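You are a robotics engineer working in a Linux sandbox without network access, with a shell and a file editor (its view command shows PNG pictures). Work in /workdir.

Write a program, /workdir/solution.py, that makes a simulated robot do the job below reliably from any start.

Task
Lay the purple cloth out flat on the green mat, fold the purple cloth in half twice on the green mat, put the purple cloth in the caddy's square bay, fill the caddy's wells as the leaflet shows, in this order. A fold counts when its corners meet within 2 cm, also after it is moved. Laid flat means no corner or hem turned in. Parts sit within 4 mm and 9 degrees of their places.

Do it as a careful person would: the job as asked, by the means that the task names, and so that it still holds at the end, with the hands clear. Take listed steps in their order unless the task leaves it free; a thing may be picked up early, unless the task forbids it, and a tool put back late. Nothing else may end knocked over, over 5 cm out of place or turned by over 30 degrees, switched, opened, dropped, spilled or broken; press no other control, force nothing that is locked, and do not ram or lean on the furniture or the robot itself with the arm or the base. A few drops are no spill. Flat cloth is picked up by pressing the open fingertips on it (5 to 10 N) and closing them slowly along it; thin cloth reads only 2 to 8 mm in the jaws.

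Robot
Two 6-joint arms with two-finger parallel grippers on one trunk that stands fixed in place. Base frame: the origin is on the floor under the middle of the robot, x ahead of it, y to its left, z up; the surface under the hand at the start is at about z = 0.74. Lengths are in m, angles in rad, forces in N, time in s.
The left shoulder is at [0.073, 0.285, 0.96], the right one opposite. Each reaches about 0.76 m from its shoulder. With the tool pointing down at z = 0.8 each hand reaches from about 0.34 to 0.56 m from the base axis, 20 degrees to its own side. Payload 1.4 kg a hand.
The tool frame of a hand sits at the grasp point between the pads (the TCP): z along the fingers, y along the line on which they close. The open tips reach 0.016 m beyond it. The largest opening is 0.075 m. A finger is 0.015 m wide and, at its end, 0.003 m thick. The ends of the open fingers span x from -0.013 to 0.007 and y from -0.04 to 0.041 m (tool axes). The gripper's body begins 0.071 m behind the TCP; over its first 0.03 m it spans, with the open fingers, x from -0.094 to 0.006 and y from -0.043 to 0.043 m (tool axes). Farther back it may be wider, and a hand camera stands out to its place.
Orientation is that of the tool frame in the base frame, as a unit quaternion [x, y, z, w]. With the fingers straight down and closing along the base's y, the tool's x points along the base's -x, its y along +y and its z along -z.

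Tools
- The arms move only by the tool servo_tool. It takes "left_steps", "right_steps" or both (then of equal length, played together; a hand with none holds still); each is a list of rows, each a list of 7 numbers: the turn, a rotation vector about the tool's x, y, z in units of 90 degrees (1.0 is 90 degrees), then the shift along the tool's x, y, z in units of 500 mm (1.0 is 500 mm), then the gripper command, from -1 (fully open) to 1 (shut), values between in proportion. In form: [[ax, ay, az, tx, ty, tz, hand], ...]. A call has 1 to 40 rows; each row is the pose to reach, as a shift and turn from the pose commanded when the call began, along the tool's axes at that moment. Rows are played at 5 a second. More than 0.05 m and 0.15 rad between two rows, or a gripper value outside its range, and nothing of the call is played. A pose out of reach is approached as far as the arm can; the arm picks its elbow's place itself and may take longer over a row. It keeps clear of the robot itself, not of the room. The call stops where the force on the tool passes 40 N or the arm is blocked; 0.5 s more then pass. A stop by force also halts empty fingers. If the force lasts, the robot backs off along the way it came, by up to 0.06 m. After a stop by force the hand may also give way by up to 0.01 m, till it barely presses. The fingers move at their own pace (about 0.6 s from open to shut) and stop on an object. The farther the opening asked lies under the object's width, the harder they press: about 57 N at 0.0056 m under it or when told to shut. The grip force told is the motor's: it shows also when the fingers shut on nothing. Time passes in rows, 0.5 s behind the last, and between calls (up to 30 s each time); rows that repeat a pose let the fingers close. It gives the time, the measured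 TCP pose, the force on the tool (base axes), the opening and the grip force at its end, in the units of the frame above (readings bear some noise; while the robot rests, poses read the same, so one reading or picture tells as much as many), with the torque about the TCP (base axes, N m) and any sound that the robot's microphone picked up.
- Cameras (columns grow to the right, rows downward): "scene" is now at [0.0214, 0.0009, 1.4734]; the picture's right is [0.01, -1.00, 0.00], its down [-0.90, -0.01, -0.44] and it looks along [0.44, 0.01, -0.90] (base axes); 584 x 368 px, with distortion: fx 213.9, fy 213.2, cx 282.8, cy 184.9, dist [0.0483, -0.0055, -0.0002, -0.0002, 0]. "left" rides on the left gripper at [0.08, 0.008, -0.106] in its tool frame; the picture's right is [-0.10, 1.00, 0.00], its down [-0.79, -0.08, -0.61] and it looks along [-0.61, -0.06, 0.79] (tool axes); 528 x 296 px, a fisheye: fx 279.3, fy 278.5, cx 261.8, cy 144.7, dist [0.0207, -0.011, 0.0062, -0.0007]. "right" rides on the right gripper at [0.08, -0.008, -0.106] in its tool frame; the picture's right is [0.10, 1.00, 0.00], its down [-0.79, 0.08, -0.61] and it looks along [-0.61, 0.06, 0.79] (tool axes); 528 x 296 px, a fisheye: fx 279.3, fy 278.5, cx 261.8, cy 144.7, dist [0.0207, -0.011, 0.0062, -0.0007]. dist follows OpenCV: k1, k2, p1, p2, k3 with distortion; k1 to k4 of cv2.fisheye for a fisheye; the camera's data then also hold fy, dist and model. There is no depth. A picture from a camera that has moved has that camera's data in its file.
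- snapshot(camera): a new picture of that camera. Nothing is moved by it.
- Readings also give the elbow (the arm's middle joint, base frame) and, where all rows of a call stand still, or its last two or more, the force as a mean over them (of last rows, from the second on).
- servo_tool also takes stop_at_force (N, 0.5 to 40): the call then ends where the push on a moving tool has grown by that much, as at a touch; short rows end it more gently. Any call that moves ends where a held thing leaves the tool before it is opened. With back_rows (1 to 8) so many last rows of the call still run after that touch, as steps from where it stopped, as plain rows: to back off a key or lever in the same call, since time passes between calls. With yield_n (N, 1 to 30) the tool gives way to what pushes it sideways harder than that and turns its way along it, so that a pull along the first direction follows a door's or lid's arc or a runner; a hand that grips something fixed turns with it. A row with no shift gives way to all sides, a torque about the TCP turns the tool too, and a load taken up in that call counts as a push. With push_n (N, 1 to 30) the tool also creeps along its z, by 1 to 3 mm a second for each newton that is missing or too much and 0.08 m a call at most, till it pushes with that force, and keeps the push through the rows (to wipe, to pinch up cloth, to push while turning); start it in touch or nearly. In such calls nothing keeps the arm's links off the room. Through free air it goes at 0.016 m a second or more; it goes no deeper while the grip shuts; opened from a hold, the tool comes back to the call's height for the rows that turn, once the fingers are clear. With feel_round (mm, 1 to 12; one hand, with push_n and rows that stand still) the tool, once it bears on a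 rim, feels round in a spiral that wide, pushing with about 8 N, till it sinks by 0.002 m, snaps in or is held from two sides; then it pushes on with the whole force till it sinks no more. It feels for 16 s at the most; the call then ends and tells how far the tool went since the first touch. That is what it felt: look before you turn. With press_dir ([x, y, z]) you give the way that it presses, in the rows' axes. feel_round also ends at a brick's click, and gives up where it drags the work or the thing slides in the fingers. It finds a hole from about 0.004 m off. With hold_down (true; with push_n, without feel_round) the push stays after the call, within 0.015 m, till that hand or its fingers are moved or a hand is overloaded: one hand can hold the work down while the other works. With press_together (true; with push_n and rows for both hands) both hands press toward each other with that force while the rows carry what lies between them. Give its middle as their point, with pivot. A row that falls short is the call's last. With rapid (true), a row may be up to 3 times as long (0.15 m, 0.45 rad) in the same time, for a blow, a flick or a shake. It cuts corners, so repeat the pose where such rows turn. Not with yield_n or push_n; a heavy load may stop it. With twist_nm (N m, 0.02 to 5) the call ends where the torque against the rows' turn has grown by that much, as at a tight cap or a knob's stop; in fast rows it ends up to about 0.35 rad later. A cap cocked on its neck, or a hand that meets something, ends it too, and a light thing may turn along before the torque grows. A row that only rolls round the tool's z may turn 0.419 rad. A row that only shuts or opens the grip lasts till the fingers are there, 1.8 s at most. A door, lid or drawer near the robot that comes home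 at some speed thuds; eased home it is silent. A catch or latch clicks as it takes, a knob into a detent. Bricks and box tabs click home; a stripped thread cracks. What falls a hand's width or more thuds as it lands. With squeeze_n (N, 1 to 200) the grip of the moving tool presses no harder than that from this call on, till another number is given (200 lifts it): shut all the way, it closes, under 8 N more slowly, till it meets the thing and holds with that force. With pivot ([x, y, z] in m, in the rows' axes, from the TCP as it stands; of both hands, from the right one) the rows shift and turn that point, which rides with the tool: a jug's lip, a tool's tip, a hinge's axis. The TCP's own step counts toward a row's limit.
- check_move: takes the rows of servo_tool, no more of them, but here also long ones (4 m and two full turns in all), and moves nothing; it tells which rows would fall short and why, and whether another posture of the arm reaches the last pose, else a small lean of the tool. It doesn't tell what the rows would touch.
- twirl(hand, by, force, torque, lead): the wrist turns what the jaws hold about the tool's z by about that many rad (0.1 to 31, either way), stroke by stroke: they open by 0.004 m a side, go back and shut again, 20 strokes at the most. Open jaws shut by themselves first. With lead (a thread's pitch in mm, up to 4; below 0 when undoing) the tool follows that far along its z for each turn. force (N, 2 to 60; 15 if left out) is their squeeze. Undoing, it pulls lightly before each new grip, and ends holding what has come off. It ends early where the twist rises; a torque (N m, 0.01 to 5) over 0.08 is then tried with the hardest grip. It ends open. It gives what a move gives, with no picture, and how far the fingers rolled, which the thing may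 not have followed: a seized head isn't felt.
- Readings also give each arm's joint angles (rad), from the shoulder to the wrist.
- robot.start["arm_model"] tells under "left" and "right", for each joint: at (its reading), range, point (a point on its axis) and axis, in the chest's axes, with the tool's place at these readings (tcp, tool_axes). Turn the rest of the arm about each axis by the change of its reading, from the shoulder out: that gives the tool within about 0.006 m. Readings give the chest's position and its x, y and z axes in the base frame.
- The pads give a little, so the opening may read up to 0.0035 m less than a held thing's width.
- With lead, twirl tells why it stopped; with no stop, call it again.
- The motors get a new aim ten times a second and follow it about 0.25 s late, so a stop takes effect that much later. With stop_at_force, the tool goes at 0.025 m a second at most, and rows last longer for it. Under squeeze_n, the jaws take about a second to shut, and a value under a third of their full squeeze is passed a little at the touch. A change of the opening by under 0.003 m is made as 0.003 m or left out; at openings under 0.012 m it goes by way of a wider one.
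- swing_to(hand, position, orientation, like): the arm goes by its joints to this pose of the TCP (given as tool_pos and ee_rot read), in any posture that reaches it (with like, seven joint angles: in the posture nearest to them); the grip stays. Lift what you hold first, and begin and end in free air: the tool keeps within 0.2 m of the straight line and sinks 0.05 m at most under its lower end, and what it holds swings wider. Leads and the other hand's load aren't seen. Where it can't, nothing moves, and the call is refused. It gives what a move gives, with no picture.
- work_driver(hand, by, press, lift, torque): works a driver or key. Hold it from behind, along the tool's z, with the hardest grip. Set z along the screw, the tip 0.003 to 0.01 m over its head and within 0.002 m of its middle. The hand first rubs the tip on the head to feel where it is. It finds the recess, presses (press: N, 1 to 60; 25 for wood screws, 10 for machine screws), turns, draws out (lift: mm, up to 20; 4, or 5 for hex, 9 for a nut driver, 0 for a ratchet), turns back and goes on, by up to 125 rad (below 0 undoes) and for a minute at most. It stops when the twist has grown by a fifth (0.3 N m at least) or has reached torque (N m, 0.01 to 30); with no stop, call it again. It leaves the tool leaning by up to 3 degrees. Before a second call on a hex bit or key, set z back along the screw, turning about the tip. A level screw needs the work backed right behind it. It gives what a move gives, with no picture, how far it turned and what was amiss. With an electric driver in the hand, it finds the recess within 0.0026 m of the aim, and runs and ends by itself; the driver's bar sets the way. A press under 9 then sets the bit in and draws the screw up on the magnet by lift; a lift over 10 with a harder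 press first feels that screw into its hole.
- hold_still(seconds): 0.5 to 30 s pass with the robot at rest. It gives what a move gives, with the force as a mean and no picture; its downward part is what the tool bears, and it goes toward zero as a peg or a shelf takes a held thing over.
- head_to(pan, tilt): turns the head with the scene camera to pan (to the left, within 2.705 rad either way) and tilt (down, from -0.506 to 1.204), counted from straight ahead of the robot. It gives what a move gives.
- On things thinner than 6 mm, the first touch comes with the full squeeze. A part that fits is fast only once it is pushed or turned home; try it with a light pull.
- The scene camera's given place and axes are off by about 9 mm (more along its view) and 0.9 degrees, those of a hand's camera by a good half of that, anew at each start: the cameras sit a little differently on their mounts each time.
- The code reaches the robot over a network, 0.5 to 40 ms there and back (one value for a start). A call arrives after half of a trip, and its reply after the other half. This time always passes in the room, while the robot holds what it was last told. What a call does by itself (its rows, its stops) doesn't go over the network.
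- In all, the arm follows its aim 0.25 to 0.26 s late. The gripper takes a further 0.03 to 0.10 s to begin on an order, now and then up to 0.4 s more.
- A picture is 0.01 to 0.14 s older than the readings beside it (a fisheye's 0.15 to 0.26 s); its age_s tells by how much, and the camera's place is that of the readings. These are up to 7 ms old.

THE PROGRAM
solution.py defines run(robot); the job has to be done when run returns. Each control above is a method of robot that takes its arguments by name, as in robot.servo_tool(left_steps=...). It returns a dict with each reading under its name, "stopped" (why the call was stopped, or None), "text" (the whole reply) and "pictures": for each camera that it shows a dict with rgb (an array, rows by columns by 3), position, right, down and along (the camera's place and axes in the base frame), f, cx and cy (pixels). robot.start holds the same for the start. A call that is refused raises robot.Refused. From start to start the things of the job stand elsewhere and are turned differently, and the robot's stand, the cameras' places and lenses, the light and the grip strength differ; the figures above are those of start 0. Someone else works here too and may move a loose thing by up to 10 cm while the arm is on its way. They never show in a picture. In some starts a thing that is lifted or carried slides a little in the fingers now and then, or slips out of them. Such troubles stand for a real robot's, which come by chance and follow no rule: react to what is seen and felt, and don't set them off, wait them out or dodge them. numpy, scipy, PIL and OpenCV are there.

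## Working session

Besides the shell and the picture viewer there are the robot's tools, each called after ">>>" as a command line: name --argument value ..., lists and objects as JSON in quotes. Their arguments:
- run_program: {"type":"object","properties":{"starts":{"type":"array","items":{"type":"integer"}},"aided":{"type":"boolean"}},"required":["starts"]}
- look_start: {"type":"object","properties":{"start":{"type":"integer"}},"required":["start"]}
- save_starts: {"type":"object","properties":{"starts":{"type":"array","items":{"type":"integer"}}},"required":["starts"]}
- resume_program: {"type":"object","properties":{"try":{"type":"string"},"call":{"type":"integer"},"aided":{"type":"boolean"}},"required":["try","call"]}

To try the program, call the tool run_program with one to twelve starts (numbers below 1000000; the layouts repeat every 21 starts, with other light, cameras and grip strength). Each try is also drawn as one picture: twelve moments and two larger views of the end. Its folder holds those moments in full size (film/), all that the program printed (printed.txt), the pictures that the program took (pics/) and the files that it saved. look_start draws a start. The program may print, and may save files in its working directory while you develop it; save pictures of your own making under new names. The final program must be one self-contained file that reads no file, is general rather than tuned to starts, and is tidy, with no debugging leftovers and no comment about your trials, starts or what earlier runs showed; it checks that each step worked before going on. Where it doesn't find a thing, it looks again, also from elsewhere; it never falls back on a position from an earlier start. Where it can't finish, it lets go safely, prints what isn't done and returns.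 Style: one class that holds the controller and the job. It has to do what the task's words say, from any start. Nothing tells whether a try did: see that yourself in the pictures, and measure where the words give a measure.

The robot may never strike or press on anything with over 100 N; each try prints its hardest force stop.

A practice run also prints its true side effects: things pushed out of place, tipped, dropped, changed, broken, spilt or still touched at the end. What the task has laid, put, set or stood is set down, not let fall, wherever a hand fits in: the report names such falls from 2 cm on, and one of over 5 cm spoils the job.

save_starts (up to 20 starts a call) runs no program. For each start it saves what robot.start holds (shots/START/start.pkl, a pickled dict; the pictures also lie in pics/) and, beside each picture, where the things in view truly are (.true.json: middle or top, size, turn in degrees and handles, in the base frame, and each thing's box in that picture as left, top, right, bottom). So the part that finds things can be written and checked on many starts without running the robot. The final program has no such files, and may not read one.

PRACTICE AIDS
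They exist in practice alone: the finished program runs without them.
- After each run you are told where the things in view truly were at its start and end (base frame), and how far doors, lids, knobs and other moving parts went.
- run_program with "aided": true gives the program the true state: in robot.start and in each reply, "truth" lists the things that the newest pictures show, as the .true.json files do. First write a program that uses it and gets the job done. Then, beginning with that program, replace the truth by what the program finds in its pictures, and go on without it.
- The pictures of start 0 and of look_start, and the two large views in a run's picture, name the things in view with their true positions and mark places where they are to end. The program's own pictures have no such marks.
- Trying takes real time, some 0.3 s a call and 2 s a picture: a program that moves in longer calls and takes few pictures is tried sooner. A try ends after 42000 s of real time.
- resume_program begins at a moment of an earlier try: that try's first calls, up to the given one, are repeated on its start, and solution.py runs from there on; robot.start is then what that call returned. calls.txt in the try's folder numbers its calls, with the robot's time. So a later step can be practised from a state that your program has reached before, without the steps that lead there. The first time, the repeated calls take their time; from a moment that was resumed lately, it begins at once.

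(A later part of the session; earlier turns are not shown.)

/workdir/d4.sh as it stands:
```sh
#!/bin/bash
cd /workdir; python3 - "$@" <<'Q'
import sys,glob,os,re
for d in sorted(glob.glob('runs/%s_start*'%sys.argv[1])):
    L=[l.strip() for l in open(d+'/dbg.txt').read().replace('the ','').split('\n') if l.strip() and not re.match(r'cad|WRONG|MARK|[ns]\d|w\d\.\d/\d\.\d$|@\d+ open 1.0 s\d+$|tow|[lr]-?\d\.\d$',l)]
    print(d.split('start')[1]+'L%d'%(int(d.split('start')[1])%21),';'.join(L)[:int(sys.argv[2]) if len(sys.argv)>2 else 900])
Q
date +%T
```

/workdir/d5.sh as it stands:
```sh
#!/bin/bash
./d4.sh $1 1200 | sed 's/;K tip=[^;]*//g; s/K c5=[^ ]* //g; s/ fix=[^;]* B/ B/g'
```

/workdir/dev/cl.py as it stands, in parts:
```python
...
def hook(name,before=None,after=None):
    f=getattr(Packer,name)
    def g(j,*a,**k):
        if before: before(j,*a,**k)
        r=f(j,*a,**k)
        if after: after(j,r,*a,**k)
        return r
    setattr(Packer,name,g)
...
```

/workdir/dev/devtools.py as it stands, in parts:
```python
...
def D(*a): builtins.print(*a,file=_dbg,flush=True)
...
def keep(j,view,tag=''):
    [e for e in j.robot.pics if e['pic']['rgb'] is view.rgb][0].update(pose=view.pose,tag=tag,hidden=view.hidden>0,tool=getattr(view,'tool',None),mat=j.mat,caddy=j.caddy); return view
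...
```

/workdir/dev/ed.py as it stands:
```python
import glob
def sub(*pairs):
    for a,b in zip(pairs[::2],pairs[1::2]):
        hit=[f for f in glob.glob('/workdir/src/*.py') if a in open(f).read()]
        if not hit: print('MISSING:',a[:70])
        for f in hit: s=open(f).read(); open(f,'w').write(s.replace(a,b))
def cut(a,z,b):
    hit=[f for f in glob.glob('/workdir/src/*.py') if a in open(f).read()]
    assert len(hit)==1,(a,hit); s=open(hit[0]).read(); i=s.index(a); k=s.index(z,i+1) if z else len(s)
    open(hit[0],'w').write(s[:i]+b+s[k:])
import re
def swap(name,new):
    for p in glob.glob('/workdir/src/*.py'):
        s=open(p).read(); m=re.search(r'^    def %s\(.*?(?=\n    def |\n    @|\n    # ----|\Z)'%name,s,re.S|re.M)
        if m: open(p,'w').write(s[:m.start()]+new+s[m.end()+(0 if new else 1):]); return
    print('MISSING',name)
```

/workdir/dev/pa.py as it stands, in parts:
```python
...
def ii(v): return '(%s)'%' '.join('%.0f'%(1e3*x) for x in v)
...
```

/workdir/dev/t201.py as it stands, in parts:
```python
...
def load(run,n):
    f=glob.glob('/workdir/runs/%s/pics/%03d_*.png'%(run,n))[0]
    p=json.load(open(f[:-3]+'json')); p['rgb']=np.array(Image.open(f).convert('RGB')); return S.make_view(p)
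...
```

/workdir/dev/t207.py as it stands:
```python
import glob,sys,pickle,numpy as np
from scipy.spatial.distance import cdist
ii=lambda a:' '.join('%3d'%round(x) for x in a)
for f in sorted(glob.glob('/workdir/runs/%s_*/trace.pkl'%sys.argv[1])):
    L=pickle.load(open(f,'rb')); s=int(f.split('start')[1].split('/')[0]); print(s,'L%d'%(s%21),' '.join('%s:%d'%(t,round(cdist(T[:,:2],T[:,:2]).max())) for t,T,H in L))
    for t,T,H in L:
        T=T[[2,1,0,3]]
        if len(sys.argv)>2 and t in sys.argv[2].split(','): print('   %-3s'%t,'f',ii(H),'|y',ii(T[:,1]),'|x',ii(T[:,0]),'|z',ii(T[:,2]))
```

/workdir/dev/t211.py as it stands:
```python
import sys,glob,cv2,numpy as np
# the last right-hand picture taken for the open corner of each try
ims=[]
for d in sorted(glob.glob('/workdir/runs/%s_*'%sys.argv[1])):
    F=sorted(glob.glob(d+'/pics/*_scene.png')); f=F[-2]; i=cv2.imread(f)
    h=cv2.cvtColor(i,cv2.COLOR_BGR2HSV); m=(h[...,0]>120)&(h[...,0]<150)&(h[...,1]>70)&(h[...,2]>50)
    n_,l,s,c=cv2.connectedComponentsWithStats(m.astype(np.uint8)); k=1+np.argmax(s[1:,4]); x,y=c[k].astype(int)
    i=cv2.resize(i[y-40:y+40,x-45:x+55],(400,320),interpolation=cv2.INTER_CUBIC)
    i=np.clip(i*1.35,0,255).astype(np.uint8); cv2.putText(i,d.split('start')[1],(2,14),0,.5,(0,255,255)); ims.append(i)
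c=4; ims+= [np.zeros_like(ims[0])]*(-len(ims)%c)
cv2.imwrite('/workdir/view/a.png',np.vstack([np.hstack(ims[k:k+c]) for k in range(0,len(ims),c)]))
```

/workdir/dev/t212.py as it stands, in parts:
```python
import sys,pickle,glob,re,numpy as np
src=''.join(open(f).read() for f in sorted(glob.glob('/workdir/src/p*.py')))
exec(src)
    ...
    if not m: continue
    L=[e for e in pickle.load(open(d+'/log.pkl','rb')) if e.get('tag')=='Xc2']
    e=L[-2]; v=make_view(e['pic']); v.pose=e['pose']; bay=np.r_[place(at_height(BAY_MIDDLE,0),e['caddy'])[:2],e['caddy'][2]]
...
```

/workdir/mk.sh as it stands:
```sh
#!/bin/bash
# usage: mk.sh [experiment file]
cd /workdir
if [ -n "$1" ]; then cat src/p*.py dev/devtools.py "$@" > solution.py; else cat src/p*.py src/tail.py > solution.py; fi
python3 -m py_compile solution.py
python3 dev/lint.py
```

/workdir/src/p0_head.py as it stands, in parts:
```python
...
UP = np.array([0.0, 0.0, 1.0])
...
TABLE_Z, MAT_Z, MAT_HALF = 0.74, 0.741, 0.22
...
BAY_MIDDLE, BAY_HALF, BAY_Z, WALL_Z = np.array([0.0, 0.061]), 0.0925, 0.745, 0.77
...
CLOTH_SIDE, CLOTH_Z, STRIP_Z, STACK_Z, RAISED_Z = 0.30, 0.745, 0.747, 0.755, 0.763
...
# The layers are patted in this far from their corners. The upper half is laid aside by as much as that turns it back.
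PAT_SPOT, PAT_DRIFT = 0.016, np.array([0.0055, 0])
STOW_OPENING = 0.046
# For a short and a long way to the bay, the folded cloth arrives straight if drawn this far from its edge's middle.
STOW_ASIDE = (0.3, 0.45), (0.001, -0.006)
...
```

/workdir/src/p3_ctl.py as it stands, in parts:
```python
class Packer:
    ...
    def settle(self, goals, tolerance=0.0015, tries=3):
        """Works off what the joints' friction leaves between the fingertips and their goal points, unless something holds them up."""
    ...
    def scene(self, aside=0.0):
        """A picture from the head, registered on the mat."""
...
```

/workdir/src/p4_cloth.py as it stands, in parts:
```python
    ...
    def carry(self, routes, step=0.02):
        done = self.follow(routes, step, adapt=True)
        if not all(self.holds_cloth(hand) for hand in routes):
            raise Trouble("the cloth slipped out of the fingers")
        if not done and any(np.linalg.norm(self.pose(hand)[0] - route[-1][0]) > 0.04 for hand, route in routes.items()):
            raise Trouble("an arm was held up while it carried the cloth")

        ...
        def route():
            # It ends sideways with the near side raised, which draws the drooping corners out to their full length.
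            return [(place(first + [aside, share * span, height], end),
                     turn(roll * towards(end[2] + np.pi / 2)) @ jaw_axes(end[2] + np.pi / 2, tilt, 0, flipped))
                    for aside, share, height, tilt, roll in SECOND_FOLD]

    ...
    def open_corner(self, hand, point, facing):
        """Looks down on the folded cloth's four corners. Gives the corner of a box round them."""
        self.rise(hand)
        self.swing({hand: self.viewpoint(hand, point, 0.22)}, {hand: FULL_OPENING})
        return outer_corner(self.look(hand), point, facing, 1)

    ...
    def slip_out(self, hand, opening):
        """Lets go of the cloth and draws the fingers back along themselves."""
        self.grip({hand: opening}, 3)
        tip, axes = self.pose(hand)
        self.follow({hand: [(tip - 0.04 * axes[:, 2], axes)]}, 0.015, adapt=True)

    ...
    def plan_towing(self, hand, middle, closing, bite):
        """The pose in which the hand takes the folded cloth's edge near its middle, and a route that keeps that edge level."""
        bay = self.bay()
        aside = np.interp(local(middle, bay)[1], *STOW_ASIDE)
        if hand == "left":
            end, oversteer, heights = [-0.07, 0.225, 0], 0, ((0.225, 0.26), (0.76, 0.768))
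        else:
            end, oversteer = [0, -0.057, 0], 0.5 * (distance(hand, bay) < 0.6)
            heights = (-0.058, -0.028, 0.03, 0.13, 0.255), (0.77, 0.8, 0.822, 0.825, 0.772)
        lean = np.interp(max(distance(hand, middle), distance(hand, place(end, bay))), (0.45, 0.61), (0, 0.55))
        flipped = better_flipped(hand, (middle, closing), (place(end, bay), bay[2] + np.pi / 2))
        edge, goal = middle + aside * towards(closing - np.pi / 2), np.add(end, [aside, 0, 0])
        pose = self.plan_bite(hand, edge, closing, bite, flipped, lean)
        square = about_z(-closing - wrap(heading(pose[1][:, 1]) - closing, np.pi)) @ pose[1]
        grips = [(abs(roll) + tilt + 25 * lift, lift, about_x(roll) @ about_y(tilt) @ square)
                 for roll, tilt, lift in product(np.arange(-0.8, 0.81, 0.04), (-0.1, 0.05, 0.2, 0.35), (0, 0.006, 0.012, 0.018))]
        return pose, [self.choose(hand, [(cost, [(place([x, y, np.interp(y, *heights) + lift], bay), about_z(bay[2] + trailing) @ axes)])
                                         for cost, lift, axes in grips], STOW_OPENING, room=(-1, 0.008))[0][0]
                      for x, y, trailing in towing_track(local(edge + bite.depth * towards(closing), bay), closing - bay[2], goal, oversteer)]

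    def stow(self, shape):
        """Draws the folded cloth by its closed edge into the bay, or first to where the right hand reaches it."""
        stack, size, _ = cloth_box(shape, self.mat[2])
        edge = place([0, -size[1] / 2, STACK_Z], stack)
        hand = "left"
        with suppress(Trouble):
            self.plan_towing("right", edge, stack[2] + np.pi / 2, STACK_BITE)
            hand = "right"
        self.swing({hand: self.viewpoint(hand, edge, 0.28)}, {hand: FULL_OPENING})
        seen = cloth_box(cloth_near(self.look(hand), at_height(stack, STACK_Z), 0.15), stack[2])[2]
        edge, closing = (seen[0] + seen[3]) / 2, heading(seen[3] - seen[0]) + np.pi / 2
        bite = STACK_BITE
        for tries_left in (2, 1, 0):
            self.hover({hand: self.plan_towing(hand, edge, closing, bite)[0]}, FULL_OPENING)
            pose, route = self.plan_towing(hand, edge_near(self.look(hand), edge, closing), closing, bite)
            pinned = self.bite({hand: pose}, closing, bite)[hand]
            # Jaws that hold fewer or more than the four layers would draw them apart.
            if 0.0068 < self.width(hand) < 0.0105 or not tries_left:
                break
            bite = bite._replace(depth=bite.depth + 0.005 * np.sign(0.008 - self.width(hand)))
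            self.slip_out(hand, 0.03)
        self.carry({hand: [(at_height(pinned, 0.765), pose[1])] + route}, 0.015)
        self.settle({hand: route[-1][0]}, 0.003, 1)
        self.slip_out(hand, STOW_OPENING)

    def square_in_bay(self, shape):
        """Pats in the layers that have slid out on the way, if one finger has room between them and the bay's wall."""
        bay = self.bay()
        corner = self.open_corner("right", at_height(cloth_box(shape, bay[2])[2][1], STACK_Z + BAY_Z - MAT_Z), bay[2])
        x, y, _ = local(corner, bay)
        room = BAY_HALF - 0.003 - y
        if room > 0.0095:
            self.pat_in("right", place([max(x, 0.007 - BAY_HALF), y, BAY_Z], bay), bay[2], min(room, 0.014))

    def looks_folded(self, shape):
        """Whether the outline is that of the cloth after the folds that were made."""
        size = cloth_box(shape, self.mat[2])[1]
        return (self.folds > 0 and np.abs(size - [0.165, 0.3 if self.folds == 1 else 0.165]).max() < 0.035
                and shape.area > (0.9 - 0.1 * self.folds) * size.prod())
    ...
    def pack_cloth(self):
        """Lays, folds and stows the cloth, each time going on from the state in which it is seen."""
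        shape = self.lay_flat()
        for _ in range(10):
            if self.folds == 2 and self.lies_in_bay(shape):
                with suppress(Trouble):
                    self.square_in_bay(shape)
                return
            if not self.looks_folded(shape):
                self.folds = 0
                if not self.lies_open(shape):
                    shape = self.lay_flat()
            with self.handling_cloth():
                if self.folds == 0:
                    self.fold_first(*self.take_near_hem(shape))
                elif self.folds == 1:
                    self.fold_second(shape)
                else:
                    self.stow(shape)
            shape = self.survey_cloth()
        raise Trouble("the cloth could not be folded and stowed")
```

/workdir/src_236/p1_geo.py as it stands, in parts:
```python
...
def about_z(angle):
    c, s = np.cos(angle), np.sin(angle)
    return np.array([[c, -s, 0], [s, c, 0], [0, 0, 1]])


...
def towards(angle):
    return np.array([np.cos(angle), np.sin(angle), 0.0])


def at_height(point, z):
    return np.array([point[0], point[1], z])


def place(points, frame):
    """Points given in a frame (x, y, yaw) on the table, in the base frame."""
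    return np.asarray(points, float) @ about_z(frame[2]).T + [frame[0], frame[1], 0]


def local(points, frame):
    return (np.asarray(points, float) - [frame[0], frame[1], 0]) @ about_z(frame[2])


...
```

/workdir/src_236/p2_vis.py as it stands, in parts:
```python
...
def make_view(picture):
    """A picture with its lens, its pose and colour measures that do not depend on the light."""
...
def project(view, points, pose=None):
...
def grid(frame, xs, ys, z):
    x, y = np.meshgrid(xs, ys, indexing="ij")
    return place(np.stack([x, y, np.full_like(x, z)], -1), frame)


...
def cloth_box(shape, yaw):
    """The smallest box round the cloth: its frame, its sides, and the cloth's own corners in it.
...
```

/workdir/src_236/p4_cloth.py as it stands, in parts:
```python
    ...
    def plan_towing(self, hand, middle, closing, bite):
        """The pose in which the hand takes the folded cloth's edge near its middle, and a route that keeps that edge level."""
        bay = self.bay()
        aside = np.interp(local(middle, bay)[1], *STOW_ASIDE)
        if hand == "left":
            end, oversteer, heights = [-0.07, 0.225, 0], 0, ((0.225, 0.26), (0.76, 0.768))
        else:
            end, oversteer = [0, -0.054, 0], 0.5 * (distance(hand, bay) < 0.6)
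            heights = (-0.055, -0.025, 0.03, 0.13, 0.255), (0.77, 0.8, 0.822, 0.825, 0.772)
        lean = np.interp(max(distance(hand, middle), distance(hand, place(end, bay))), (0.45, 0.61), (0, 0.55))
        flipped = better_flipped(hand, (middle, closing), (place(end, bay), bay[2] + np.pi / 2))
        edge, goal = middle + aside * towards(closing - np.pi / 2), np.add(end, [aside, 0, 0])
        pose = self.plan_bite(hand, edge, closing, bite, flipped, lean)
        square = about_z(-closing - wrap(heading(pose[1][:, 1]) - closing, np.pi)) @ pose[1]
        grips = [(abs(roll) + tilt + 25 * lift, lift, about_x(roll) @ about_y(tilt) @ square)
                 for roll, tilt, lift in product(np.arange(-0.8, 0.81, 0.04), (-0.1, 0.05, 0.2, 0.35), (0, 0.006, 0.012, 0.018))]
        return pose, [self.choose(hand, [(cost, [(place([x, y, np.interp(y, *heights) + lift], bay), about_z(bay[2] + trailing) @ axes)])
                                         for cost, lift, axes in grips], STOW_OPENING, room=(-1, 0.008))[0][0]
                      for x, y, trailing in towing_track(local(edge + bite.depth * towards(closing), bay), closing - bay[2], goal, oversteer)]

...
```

```bash
cd /workdir && python3 - <<'Q'
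import sys; sys.path.insert(0,'dev')
from ed import *
sub('end, oversteer = [0, -0.057, 0]','end, oversteer = [0, -0.054, 0]','heights = (-0.058, -0.028,','heights = (-0.055, -0.025,',
'''        self.settle({hand: route[-1][0]}, 0.003, 1)
        self.slip_out(hand, STOW_OPENING)
''','''        self.settle({hand: route[-1][0]}, 0.003, 1)
        if hand == "right":
            with suppress(Trouble):
                self.clear_wall(*route[-1])
        self.slip_out(hand, STOW_OPENING)

    def clear_wall(self, tip, axes):
        """Draws the cloth on till a finger has room between its corners and the bay's wall."""
        bay = self.bay()
        corner = outer_corner(self.scene(), place(STOWED_CORNER, bay), bay[2], 1)
        lacking = min(local(corner, bay)[1] - STOWED_CORNER[1], 0.014)
        if lacking > 0.002:
            tip = tip - lacking * towards(bay[2] + np.pi / 2) + lacking / 2 * UP
            self.carry({"right": [(tip, axes)]}, 0.005)
            self.settle({"right": tip}, 0.002, 1)
''',
'''STOW_OPENING = 0.046
''','''STOW_OPENING, STOWED_CORNER = 0.046, (-0.078, 0.072, 0.76)
''','np.array([0.0055, 0])','np.array([0.0045, 0.002])',
'''    def square_in_bay(self, shape):''','''    def square_in_bay(self):''','self.square_in_bay(shape)','self.square_in_bay()',
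'''        corner = self.open_corner("right", at_height(cloth_box(shape, bay[2])[2][1], STACK_Z + BAY_Z - MAT_Z), bay[2])
        x, y, _ = local(corner, bay)
''','''        x, y, _ = local(self.open_corner("right", place(STOWED_CORNER, bay), bay[2]), bay)
''')
Q
cat >> dev/e101.py <<'Q'
_oc=outer_corner
def outer_corner(v,p,f,s):
    r=_oc(v,p,f,s)
    if not v.fisheye: D('wall'+ii((r-p)[:2]@about_z(f)[:2,:2]+STOWED_CORNER[:2]))
    return r
hook('clear_wall',after=lambda j,r,*a: keep(j,j.last86,'XW'))
Q
./mk.sh dev/cl.py dev/pa.py dev/ca.py dev/half.py dev/e60.py dev/e86.py dev/e101.py | grep -v "NO ATTR"
```

```text
(no output)
```

>>> run_program --starts '[788,789,790,791,792,793,794,795,796,799,804,806]' --aided true

```text
start 788: the program ran to its end; ended at 322 s after 223 calls; force stops 0; side effects: none; picture: runs/240_start788/film.png
truly, at the start (base frame, m): purple cloth middle [0.531, -0.209, 0.749], its own corners [[0.628, -0.255, 0.762], [0.349, -0.187, 0.766], [0.405, -0.189, 0.748], [0.693, -0.155, 0.743]], 43% lying open; green mat top [0.549, 0.085, 0.741], turned -83.0 degrees; caddy's square bay top [0.633, -0.387, 0.745], turned -83.0 degrees; wax tin middle [0.412, -0.489, 0.76], turned 68.0 degrees; chrome paste tin middle [0.462, -0.358, 0.76], turned -9.0 degrees; alloy polish bottle middle [0.499, -0.573, 0.782], turned 27.0 degrees; touch-up paint bottle middle [0.444, -0.639, 0.77], turned 32.0 degrees; visor spray bottle middle [0.435, -0.583, 0.785], turned -165.0 degrees; saddle soap bottle middle [0.396, -0.343, 0.78], turned -105.0 degrees; spoke brush middle [0.495, -0.501, 0.777], turned 171.0 degrees
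truly, at the end (base frame, m):

start 789: the program ran to its end; ended at 328 s after 220 calls; force stops 0; side effects: none; picture: runs/240_start789/film.png
truly, at the start (base frame, m): purple cloth middle [0.425, -0.22, 0.749], its own corners [[0.515, -0.279, 0.762], [0.247, -0.174, 0.766], [0.303, -0.184, 0.748], [0.593, -0.188, 0.743]], 43% lying open; green mat top [0.481, 0.069, 0.741], turned -91.0 degrees; caddy's square bay top [0.502, -0.41, 0.745], turned -91.0 degrees; wax tin middle [0.354, -0.432, 0.76], turned -89.0 degrees; chrome paste tin middle [0.328, -0.62, 0.76], turned 100.0 degrees; alloy polish bottle middle [0.352, -0.337, 0.782], turned -26.0 degrees; touch-up paint bottle middle [0.353, -0.501, 0.77], turned -58.0 degrees; visor spray bottle middle [0.258, -0.597, 0.785], turned 107.0 degrees; saddle soap bottle middle [0.259, -0.447, 0.78], turned 88.0 degrees; spoke brush middle [0.245, -0.385, 0.777], turned -16.0 degrees; caddy middle [0.501, -0.471, 0.755], turned -91.0 degrees
truly, at the end (base frame, m):

start 790: the program ran to its end; ended at 322 s after 207 calls; force stops 0; side effects: none; picture: runs/240_start790/film.png
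truly, at the start (base frame, m): purple cloth middle [0.466, -0.227, 0.749], its own corners [[0.565, -0.271, 0.762], [0.284, -0.21, 0.766], [0.341, -0.21, 0.748], [0.628, -0.17, 0.744]], 42% lying open; green mat top [0.499, 0.062, 0.741], turned -82.0 degrees; caddy's square bay top [0.593, -0.408, 0.745], turned -82.0 degrees; wax tin middle [0.367, -0.499, 0.76], turned 136.0 degrees; chrome paste tin middle [0.439, -0.627, 0.76], turned 69.0 degrees; alloy polish bottle middle [0.345, -0.366, 0.782], turned -81.0 degrees; touch-up paint bottle middle [0.451, -0.516, 0.77], turned -21.0 degrees; visor spray bottle middle [0.41, -0.563, 0.785], turned -87.0 degrees; saddle soap bottle middle [0.43, -0.404, 0.78], turned 171.0 degrees; spoke brush middle [0.334, -0.569, 0.777], turned 102.0 degrees
truly, at the end (base frame, m):

start 791: the program ran to its end; ended at 338 s after 219 calls; force stops 0; side effects: none; picture: runs/240_start791/film.png
truly, at the start (base frame, m): purple cloth middle [0.511, 0.047, 0.749], its own corners [[0.604, -0.008, 0.762], [0.332, 0.086, 0.766], [0.388, 0.079, 0.748], [0.678, 0.085, 0.743]], 43% lying open; green mat top [0.557, 0.338, 0.741], turned -89.0 degrees; caddy's square bay top [0.596, -0.14, 0.745], turned -89.0 degrees; wax tin middle [0.418, -0.08, 0.76], turned -17.0 degrees; chrome paste tin middle [0.442, -0.241, 0.76], turned 85.0 degrees; alloy polish bottle middle [0.447, -0.323, 0.782], turned -72.0 degrees; touch-up paint bottle middle [0.341, -0.212, 0.77], turned 87.0 degrees; visor spray bottle middle [0.353, -0.359, 0.785], turned 80.0 degrees; saddle soap bottle middle [0.401, -0.165, 0.78], turned -20.0 degrees; spoke brush middle [0.331, -0.023, 0.777], turned 53.0 degrees
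truly, at the end (base frame, m):

start 792: the program ran to its end; ended at 358 s after 224 calls; force stops 0; side effects: none; picture: runs/240_start792/film.png
truly, at the start (base frame, m): purple cloth middle [0.52, 0.054, 0.749], its own corners [[0.604, -0.013, 0.762], [0.348, 0.118, 0.766], [0.402, 0.103, 0.748], [0.69, 0.069, 0.743]], 43% lying open; green mat top [0.606, 0.336, 0.741], turned -97.0 degrees; caddy's square bay top [0.577, -0.143, 0.745], turned -97.0 degrees; wax tin middle [0.334, -0.17, 0.76], turned -175.0 degrees; chrome paste tin middle [0.393, -0.343, 0.76], turned -31.0 degrees; alloy polish bottle middle [0.401, -0.262, 0.782], turned 119.0 degrees; touch-up paint bottle middle [0.326, -0.303, 0.77], turned -99.0 degrees; visor spray bottle middle [0.313, -0.243, 0.785], turned 140.0 degrees; saddle soap bottle middle [0.358, -0.074, 0.78], turned 42.0 degrees; spoke brush middle [0.417, -0.145, 0.777], turned -44.0 degrees
truly, at the end (base frame, m):

start 793: the program ran to its end; ended at 324 s after 219 calls; force stops 0; side effects: none; picture: runs/240_start793/film.png
truly, at the start (base frame, m): purple cloth middle [0.491, -0.181, 0.749], its own corners [[0.589, -0.226, 0.762], [0.309, -0.16, 0.766], [0.366, -0.162, 0.748], [0.654, -0.126, 0.743]], 43% lying open; green mat top [0.507, 0.113, 0.741], turned -83.0 degrees; caddy's square bay top [0.595, -0.358, 0.745], turned -83.0 degrees; wax tin middle [0.443, -0.524, 0.76], turned 32.0 degrees; chrome paste tin middle [0.367, -0.46, 0.76], turned -83.0 degrees; alloy polish bottle middle [0.317, -0.226, 0.782], turned -176.0 degrees; touch-up paint bottle middle [0.448, -0.423, 0.77], turned -144.0 degrees; visor spray bottle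 middle [0.449, -0.604, 0.785], turned -143.0 degrees; saddle soap bottle middle [0.365, -0.396, 0.78], turned 143.0 degrees; spoke brush middle [0.441, -0.335, 0.777], turned 30.0 degrees
truly, at the end (base frame, m):

start 794: the program ran to its end; ended at 350 s after 229 calls; force stops 0; side effects: none; picture: runs/240_start794/film.png
truly, at the start (base frame, m): purple cloth middle [0.489, 0.094, 0.749], its own corners [[0.573, 0.027, 0.762], [0.317, 0.157, 0.766], [0.371, 0.142, 0.748], [0.659, 0.109, 0.743]], 43% lying open; green mat top [0.574, 0.376, 0.741], turned -97.0 degrees; caddy's square bay top [0.547, -0.103, 0.745], turned -97.0 degrees; wax tin middle [0.394, -0.046, 0.76], turned 115.0 degrees; chrome paste tin middle [0.305, -0.215, 0.76], turned 105.0 degrees; alloy polish bottle middle [0.362, -0.145, 0.782], turned 16.0 degrees; touch-up paint bottle middle [0.297, -0.124, 0.77], turned 53.0 degrees; visor spray bottle middle [0.376, -0.301, 0.785], turned -156.0 degrees; saddle soap bottle middle [0.306, -0.041, 0.78], turned -69.0 degrees; spoke brush middle [0.387, -0.24, 0.777], turned -69.0 degrees; caddy middle [0.54, -0.163, 0.755], turned -97.0 degrees
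truly, at the end (base frame, m):

start 795: the program ran to its end; ended at 331 s after 219 calls; force stops 0; side effects: none; picture: runs/240_start795/film.png
truly, at the start (base frame, m): purple cloth middle [0.411, -0.176, 0.749], its own corners [[0.506, -0.225, 0.762], [0.229, -0.147, 0.766], [0.286, -0.151, 0.748], [0.575, -0.127, 0.743]], 43% lying open; green mat top [0.439, 0.118, 0.741], turned -85.0 degrees; caddy's square bay top [0.506, -0.357, 0.745], turned -85.0 degrees; wax tin middle [0.338, -0.324, 0.76], turned -78.0 degrees; chrome paste tin middle [0.366, -0.425, 0.76], turned -81.0 degrees; alloy polish bottle middle [0.304, -0.437, 0.782], turned -162.0 degrees; touch-up paint bottle middle [0.307, -0.499, 0.77], turned 21.0 degrees; visor spray bottle middle [0.368, -0.494, 0.785], turned -38.0 degrees; saddle soap bottle middle [0.232, -0.352, 0.78], turned 24.0 degrees; spoke brush middle [0.323, -0.564, 0.777], turned 166.0 degrees; caddy middle [0.511, -0.418, 0.755], turned -85.0 degrees
truly, at the end (base frame, m):

start 796: the program ran to its end; ended at 385 s after 242 calls; force stops 0; side effects: none; picture: runs/240_start796/film.png
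truly, at the start (base frame, m): purple cloth middle [0.477, 0.059, 0.749], its own corners [[0.584, 0.065, 0.762], [0.306, -0.009, 0.766], [0.357, 0.016, 0.748], [0.594, 0.184, 0.743]], 43% lying open; green mat top [0.352, 0.326, 0.741], turned -55.0 degrees; caddy's square bay top [0.651, -0.049, 0.745], turned -55.0 degrees; wax tin middle [0.549, -0.165, 0.76], turned -64.0 degrees; chrome paste tin middle [0.569, -0.356, 0.76], turned 127.0 degrees; alloy polish bottle middle [0.506, -0.255, 0.782], turned -2.0 degrees; touch-up paint bottle middle [0.423, -0.13, 0.77], turned 67.0 degrees; visor spray bottle middle [0.578, -0.227, 0.785], turned 84.0 degrees; saddle soap bottle middle [0.474, -0.201, 0.78], turned 53.0 degrees; spoke brush middle [0.474, -0.079, 0.777], turned 132.0 degrees
truly, at the end (base frame, m):

start 799: the program ran to its end; ended at 335 s after 223 calls; force stops 0; side effects: none; picture: runs/240_start799/film.png
truly, at the start (base frame, m): purple cloth middle [0.424, -0.207, 0.749], its own corners [[0.522, -0.254, 0.762], [0.242, -0.185, 0.766], [0.299, -0.187, 0.748], [0.587, -0.154, 0.743]], 43% lying open; green mat top [0.443, 0.087, 0.741], turned -84.0 degrees; caddy's square bay top [0.526, -0.386, 0.745], turned -84.0 degrees; wax tin middle [0.265, -0.42, 0.76], turned 27.0 degrees; chrome paste tin middle [0.364, -0.424, 0.76], turned 151.0 degrees; alloy polish bottle middle [0.278, -0.541, 0.782], turned 158.0 degrees; touch-up paint bottle middle [0.348, -0.5, 0.77], turned -160.0 degrees; visor spray bottle middle [0.312, -0.651, 0.785], turned 33.0 degrees; saddle soap bottle middle [0.374, -0.335, 0.78], turned 28.0 degrees; spoke brush middle [0.405, -0.608, 0.777], turned 71.0 degrees
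truly, at the end (base frame, m):

start 804: the program ran to its end; ended at 314 s after 220 calls; force stops 0; side effects: none; picture: runs/240_start804/film.png
truly, at the start (base frame, m): purple cloth middle [0.402, -0.211, 0.749], its own corners [[0.491, -0.272, 0.762], [0.225, -0.161, 0.766], [0.281, -0.172, 0.748], [0.571, -0.183, 0.743]], 43% lying open; green mat top [0.465, 0.076, 0.741], turned -92.0 degrees; caddy's square bay top [0.475, -0.403, 0.745], turned -92.0 degrees; wax tin middle [0.285, -0.437, 0.76], turned 117.0 degrees; chrome paste tin middle [0.298, -0.593, 0.76], turned 167.0 degrees; alloy polish bottle middle [0.216, -0.639, 0.782], turned -40.0 degrees; touch-up paint bottle middle [0.237, -0.309, 0.77], turned 69.0 degrees; visor spray bottle middle [0.25, -0.529, 0.785], turned 114.0 degrees; saddle soap bottle middle [0.312, -0.524, 0.78], turned -96.0 degrees; spoke brush middle [0.217, -0.38, 0.777], turned -76.0 degrees; caddy middle [0.473, -0.464, 0.755], turned -92.0 degrees; polishing kit leaflet middle [0.704, -0.385, 0.873], turned -90.0 degrees
truly, at the end (base frame, m):

start 806: the program ran to its end; ended at 355 s after 222 calls; force stops 0; side effects: none; picture: runs/240_start806/film.png
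truly, at the start (base frame, m): purple cloth middle [0.429, 0.107, 0.749], its own corners [[0.517, 0.046, 0.762], [0.253, 0.159, 0.766], [0.308, 0.148, 0.748], [0.598, 0.133, 0.743]], 43% lying open; green mat top [0.495, 0.394, 0.741], turned -93.0 degrees; caddy's square bay top [0.5, -0.085, 0.745], turned -93.0 degrees; wax tin middle [0.306, -0.125, 0.76], turned 164.0 degrees; chrome paste tin middle [0.352, -0.001, 0.76], turned 111.0 degrees; alloy polish bottle middle [0.244, -0.031, 0.782], turned 36.0 degrees; touch-up paint bottle middle [0.243, -0.194, 0.77], turned -21.0 degrees; visor spray bottle middle [0.348, -0.193, 0.785], turned 21.0 degrees; saddle soap bottle middle [0.261, -0.256, 0.78], turned -136.0 degrees; spoke brush middle [0.338, -0.313, 0.777], turned -81.0 degrees; caddy middle [0.496, -0.146, 0.755], turned -93.0 degrees
truly, at the end (base frame, m):
```

```bash
cd /workdir && python3 dev/t207.py 240; ./d5.sh 240; python3 dev/t211.py 240
```

```text
788 L11 m:18 m2:19 me:13
789 L12 m:16 m2:16 me:9 b:21 b2:21 be:17
790 L13 m:14 m2:14 me:7 b:14 b2:14 be:10
791 L14 m:19 m2:19 me:13 b:15 b2:15 be:12
792 L15 m:20 m2:20 me:15 b:20 b2:20 be:18
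793 L16 m:15 m2:15 me:12 b:14 b2:14 be:12
794 L17 m:15 m2:15 me:12 b:13 b2:13 be:9
795 L18 m:15 m2:15 me:9 b:15 b2:15 be:11
796 L19 m:20 m2:20 me:14 b:10 b2:10 be:10
799 L1 m:9 m2:9 me:8 b:17 b2:17 be:14
804 L6 m:14 m2:13 me:12 b:21 b2:21 be:16
806 L8 m:14 m2:14 me:9 b:11 b2:11 be:10
788L11 hem(54 -7 56);@106 A-5/17 B0/14;w4.8;sur=11.3 B-1 C-13;@161 A-4/2 B3/5 D9/2 M13;w8.4;wall(-84 87);@190 A-14/-1 B3/9 D0/-3 M20;left hand cannot look at [0.65, -0.52, 0.76];@194 A-14/-1 B3/9 D0/-3 M20;left hand cannot look at [0.65, -0.52, 0.76];@198 A-14/-1 B3/9 D0/-3 M20;left hand cannot look at [0.65, -0.53, 0.76];@202 A-14/-1 B3/9 D0/-3 M20;left hand cannot look at [0.65, -0.53, 0.76];@206 A-14/-1 B3/9 D0/-3 M20;left hand cannot look at [0.65, -0.53, 0.76];@210 A-14/-1 B3/9 D0/-3 M20;left hand cannot look at [0.65, -0.52, 0.76];@214 A-14/-1 B3/9 D0/-3 M20;left hand cannot look at [0.65, -0.52, 0.76];@218 A-14/-1 B3/9 D0/-3 M20;EXC Trouble('cloth could not be folded and stowed') ['experiment:2369', 'pack_cloth:1815']
789L12 hem(55 -9 23);@110 A-2/17 B-5/10;w5.6;sur=7.3 B1 C-9;@165 A5/3 B-4/4 D-2/-1 M9;w8.3;wall(-68 84);@195 A11/18 B1/14 D6/9 M21;out(-69 71);@215 A10/14 B1/11 D4/7 M17;C(-64 50) 0.777 GAP17
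790L13 @74 open 0.99 s290;hem(52 -9 48);@102 A0/18 B-1/11;w7.5;sur=8.5 B-0 C-9;@158 A7/0 B1/2 D5/2 M7;w8.2;wall(-87 79);@184 A4/-2 B0/4 D4/-10 M15;out(-90 59);@202 A1/-6 B-1/-1 D2/-10 M10;C(-85 47) 0.785 GAP10
791L14 @77 open 0.99 s293;hem(60 -6 41);@108 A9/14 B-1/9;w5.3;sur=6.6 B0 C-9;@169 A11/6 B0/6 D10/3 M13;w8.0;wall(-86 70);@194 A3/-4 B2/5 D1/-10 M15;out(-88 67);@214 A1/-6 B-1/-2 D0/-12 M12;C(-88 53) 0.783 GAP12
792L15 @78 open 0.99 s293;hem(49 -9 56);@109 A3/12 B-2/7;w7.4;sur=6.7 B-0 C-7;@170 A12/9 B-1/4 D6/5 M15;w8.6;wall(-76 74);@198 A10/15 B0/-3 D5/2 M21;out(-88 69);@219 A13/10 B0/-3 D5/1 M18;C(-82 53) 0.784 GAP18
793L16 hem(50 -12 56);@110 A-1/17 B0/11;w6.5;sur=8.1 B-0 C-9;@165 A9/8 B3/8 D7/9 M12;w8.1;wall(-87 60);@192 A8/12 B3/6 D10/10 M14;out(-85 61);@214 A5/11 B3/6 D6/10 M12;C(-77 41) 0.779 GAP12
794L17 @76 open 0.99 s291;hem(65 -22 83);@109 A-5/13 B-2/6;w7.4;sur=2.7 B-0 C-3;@170 A7/0 B-1/0 D8/-6 M11;w7.6;wall(-83 76);@202 A5/6 B-3/1 D5/-7 M13;out(-83 73);@224 A7/4 B-1/0 D7/-4 M9;C(-77 62) 0.785 GAP9
795L18 @82 open 0.98 s280;hem(50 -1 -5);@112 A-2/16 B-5/12;w6.9;sur=10.2 B1 C-12;@166 A5/1 B-3/5 D0/1 M9;w8.5;wall(-88 80);@192 A-4/-1 B-4/10 D-6/-5 M15;out(-91 68);@214 A-5/-5 B-5/4 D-6/-7 M11;C(-83 54) 0.779 GAP11
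796L19 w6.5;@94 open 0.96 s278 NOTFLAT;hem(62 -5 69);@125 A1/19 B4/13;w5.0;sur=9.9 B0 C-11;@186 A4/11 B8/11 D6/10 M14;w8.1;wall(-79 74);@215 A1/9 B6/8 D6/3 M10;out(-79 71);@237 A-3/3 B7/4 D3/1 M10;C(-79 63) 0.779 GAP10
799L1 hem(53 -14 45);@113 A0/15 B1/10;w8.1;sur=6.0 B-1 C-8;@167 A7/4 B5/6 D5/0 M8;w8.1;wall(-64 79);@196 A7/15 B5/12 D10/8 M17;out(-74 62);@218 A5/12 B5/10 D9/8 M13;C(-69 45) 0.779 GAP14
804L6 hem(54 -7 23);@110 A0/17 B-2/12;w6.4;sur=8.1 B0 C-10;@163 A8/9 B3/10 D5/6 M12;w9.0;wall(-75 84);@193 A9/18 B1/12 D9/12 M20;out(-76 68);@215 A6/14 B0/10 D7/10 M15;C(-70 49) 0.779 GAP16
806L8 @78 open 0.99 s288;hem(56 -9 38);@111 A9/15 B0/8;w4.6;sur=6.5 B0 C-8;@170 A7/-3 B1/3 D6/1 M8;w8.6;wall(-78 68);@195 A-1/-1 B1/10 D-3/2 M11;out(-78 66);@217 A-4/-3 B2/5 D-6/-1 M10;C(-75 52) 0.78 GAP10
21:34:04
```

View /workdir/view/a.png

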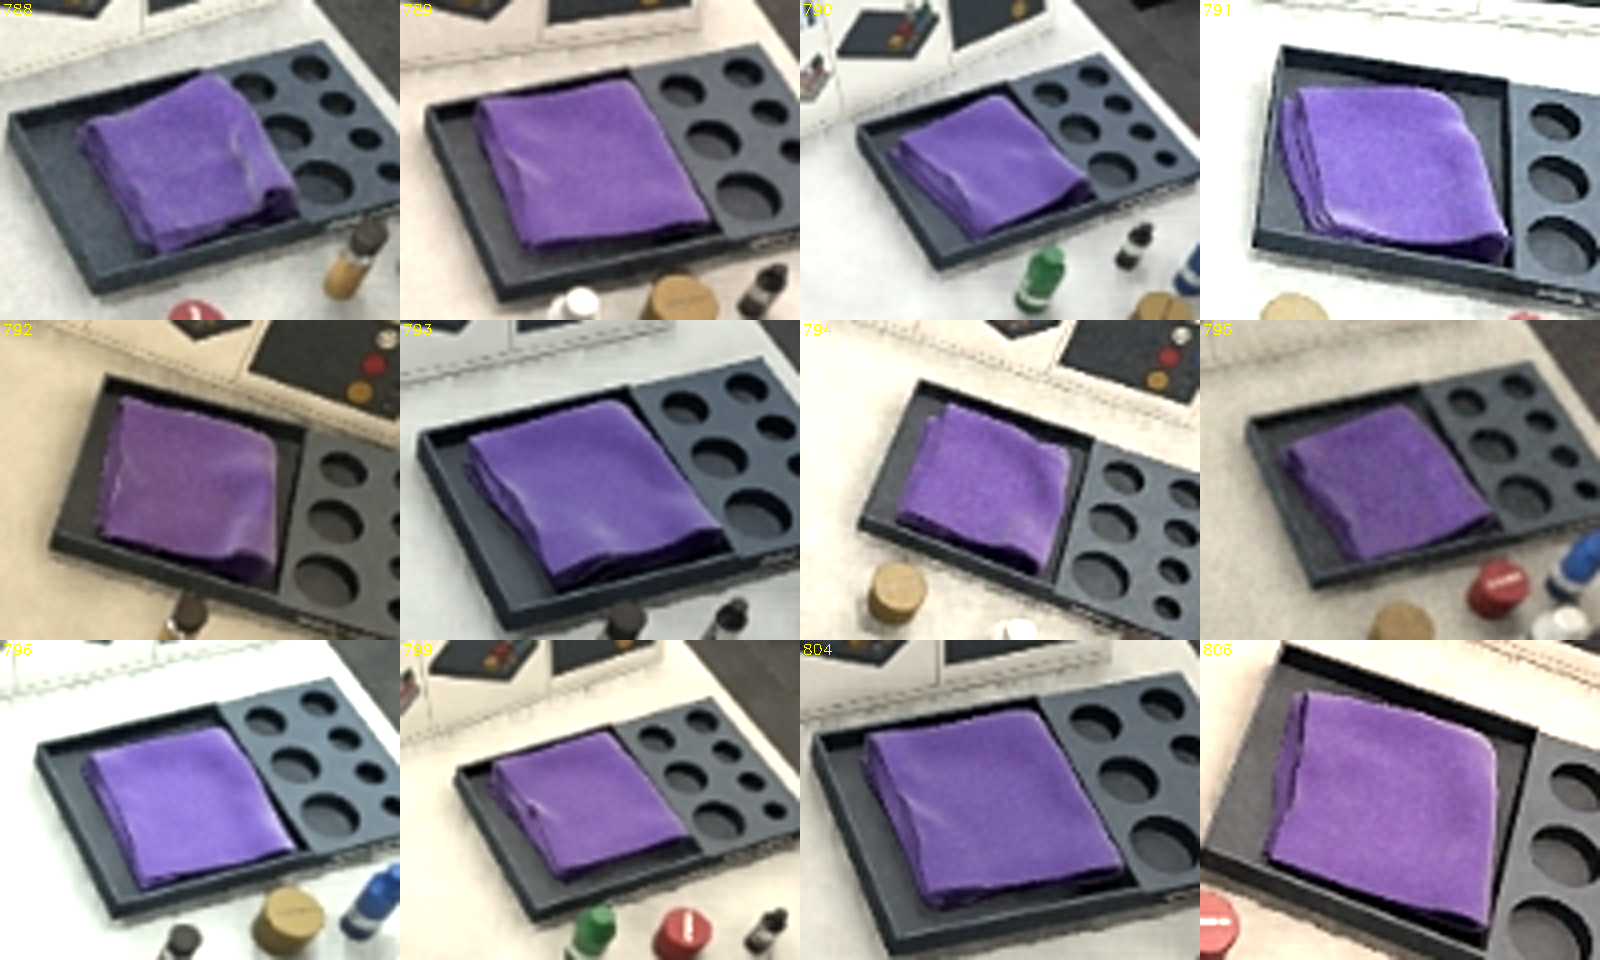

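```bash
cd /workdir && ls runs/240_start788/pics | grep png | tail -32 | tr '\n' ' '; sed -n 160,192p runs/240_start788/calls.txt | tr '\n' '|'
```

```text
074_right.png 094_scene.png 099_left.png 101_right.png 118_left.png 120_right.png 129_scene.png 133_left.png 139_left.png 142_left.png 156_left.png 158_scene.png 167_left.png 168_scene.png 172_left.png 179_scene.png 183_scene.png 186_scene.png 189_right.png 193_right.png 210_scene.png 217_scene.png 221_scene.png 225_scene.png 229_scene.png 233_scene.png 237_scene.png 241_scene.png 245_scene.png 248_scene.png 249_left.png 250_right.png 160 253.6 s servo_tool|161 253.6 s snapshot|162 259.3 s servo_tool|163 260.3 s hold_still|164 260.3 s snapshot|165 262.2 s servo_tool|166 263.5 s servo_tool|167 264.6 s hold_still|168 264.6 s snapshot|169 265.8 s servo_tool|170 267.0 s servo_tool|171 267.7 s servo_tool|172 268.4 s servo_tool|173 269.4 s servo_tool|174 270.1 s servo_tool|175 270.8 s servo_tool|176 271.6 s servo_tool|177 272.3 s servo_tool|178 275.6 s servo_tool|179 276.4 s servo_tool|180 282.6 s servo_tool|181 288.6 s servo_tool|182 289.3 s servo_tool|183 289.3 s snapshot|184 291.1 s servo_tool|185 291.9 s servo_tool|186 293.0 s servo_tool|187 294.1 s servo_tool|188 295.3 s servo_tool|189 299.2 s servo_tool|190 299.3 s snapshot|191 300.2 s servo_tool|192 301.0 s servo_tool|
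```

```bash
cd /workdir && cat > dev/t213.py <<'Q'
import sys,pickle,glob,re,numpy as np
src=''.join(open(f).read() for f in sorted(glob.glob('/workdir/src/p*.py')))
exec(src)
ims=[]
for s in sys.argv[2].split(','):
    d='runs/%s_start%s'%(sys.argv[1],s); L=pickle.load(open(d+'/log.pkl','rb'))
    k=[i for i,e in enumerate(L) if e.get('tag')=='XW'][0]
    for e in L[k:k+2]:
        v=make_view(e['pic']); v.pose=e['pose']; bay=np.r_[place(at_height(BAY_MIDDLE,0),e['caddy'])[:2],e['caddy'][2]]
        G=grid(bay,np.arange(.13,-.13,-.0007),np.arange(.13,-.15,-.0007),.765); P=project(v,G).astype(np.float32)
        i=cv2.remap(e['pic']['rgb'][...,::-1].copy(),P[...,0],P[...,1],cv2.INTER_CUBIC)
        if i.shape[0]>i.shape[1]: i=i.transpose(1,0,2).copy()
        i=np.clip(i*1.3,0,255).astype(np.uint8)
        a,b=int((.13-.0925)/.0007),int((.13+.0925)/.0007); cv2.rectangle(i,(a,a),(b,b),(0,255,255),1); cv2.putText(i,s,(2,14),0,.5,(0,0,255)); ims.append(i)
c=4; ims+= [np.zeros_like(ims[0])]*(-len(ims)%c)
cv2.imwrite('/workdir/view/a.png',np.vstack([np.hstack(ims[k:k+c]) for k in range(0,len(ims),c)]))
Q
python3 dev/t213.py 240 788,790,789,799,804,795
```

```text
(no output)
```

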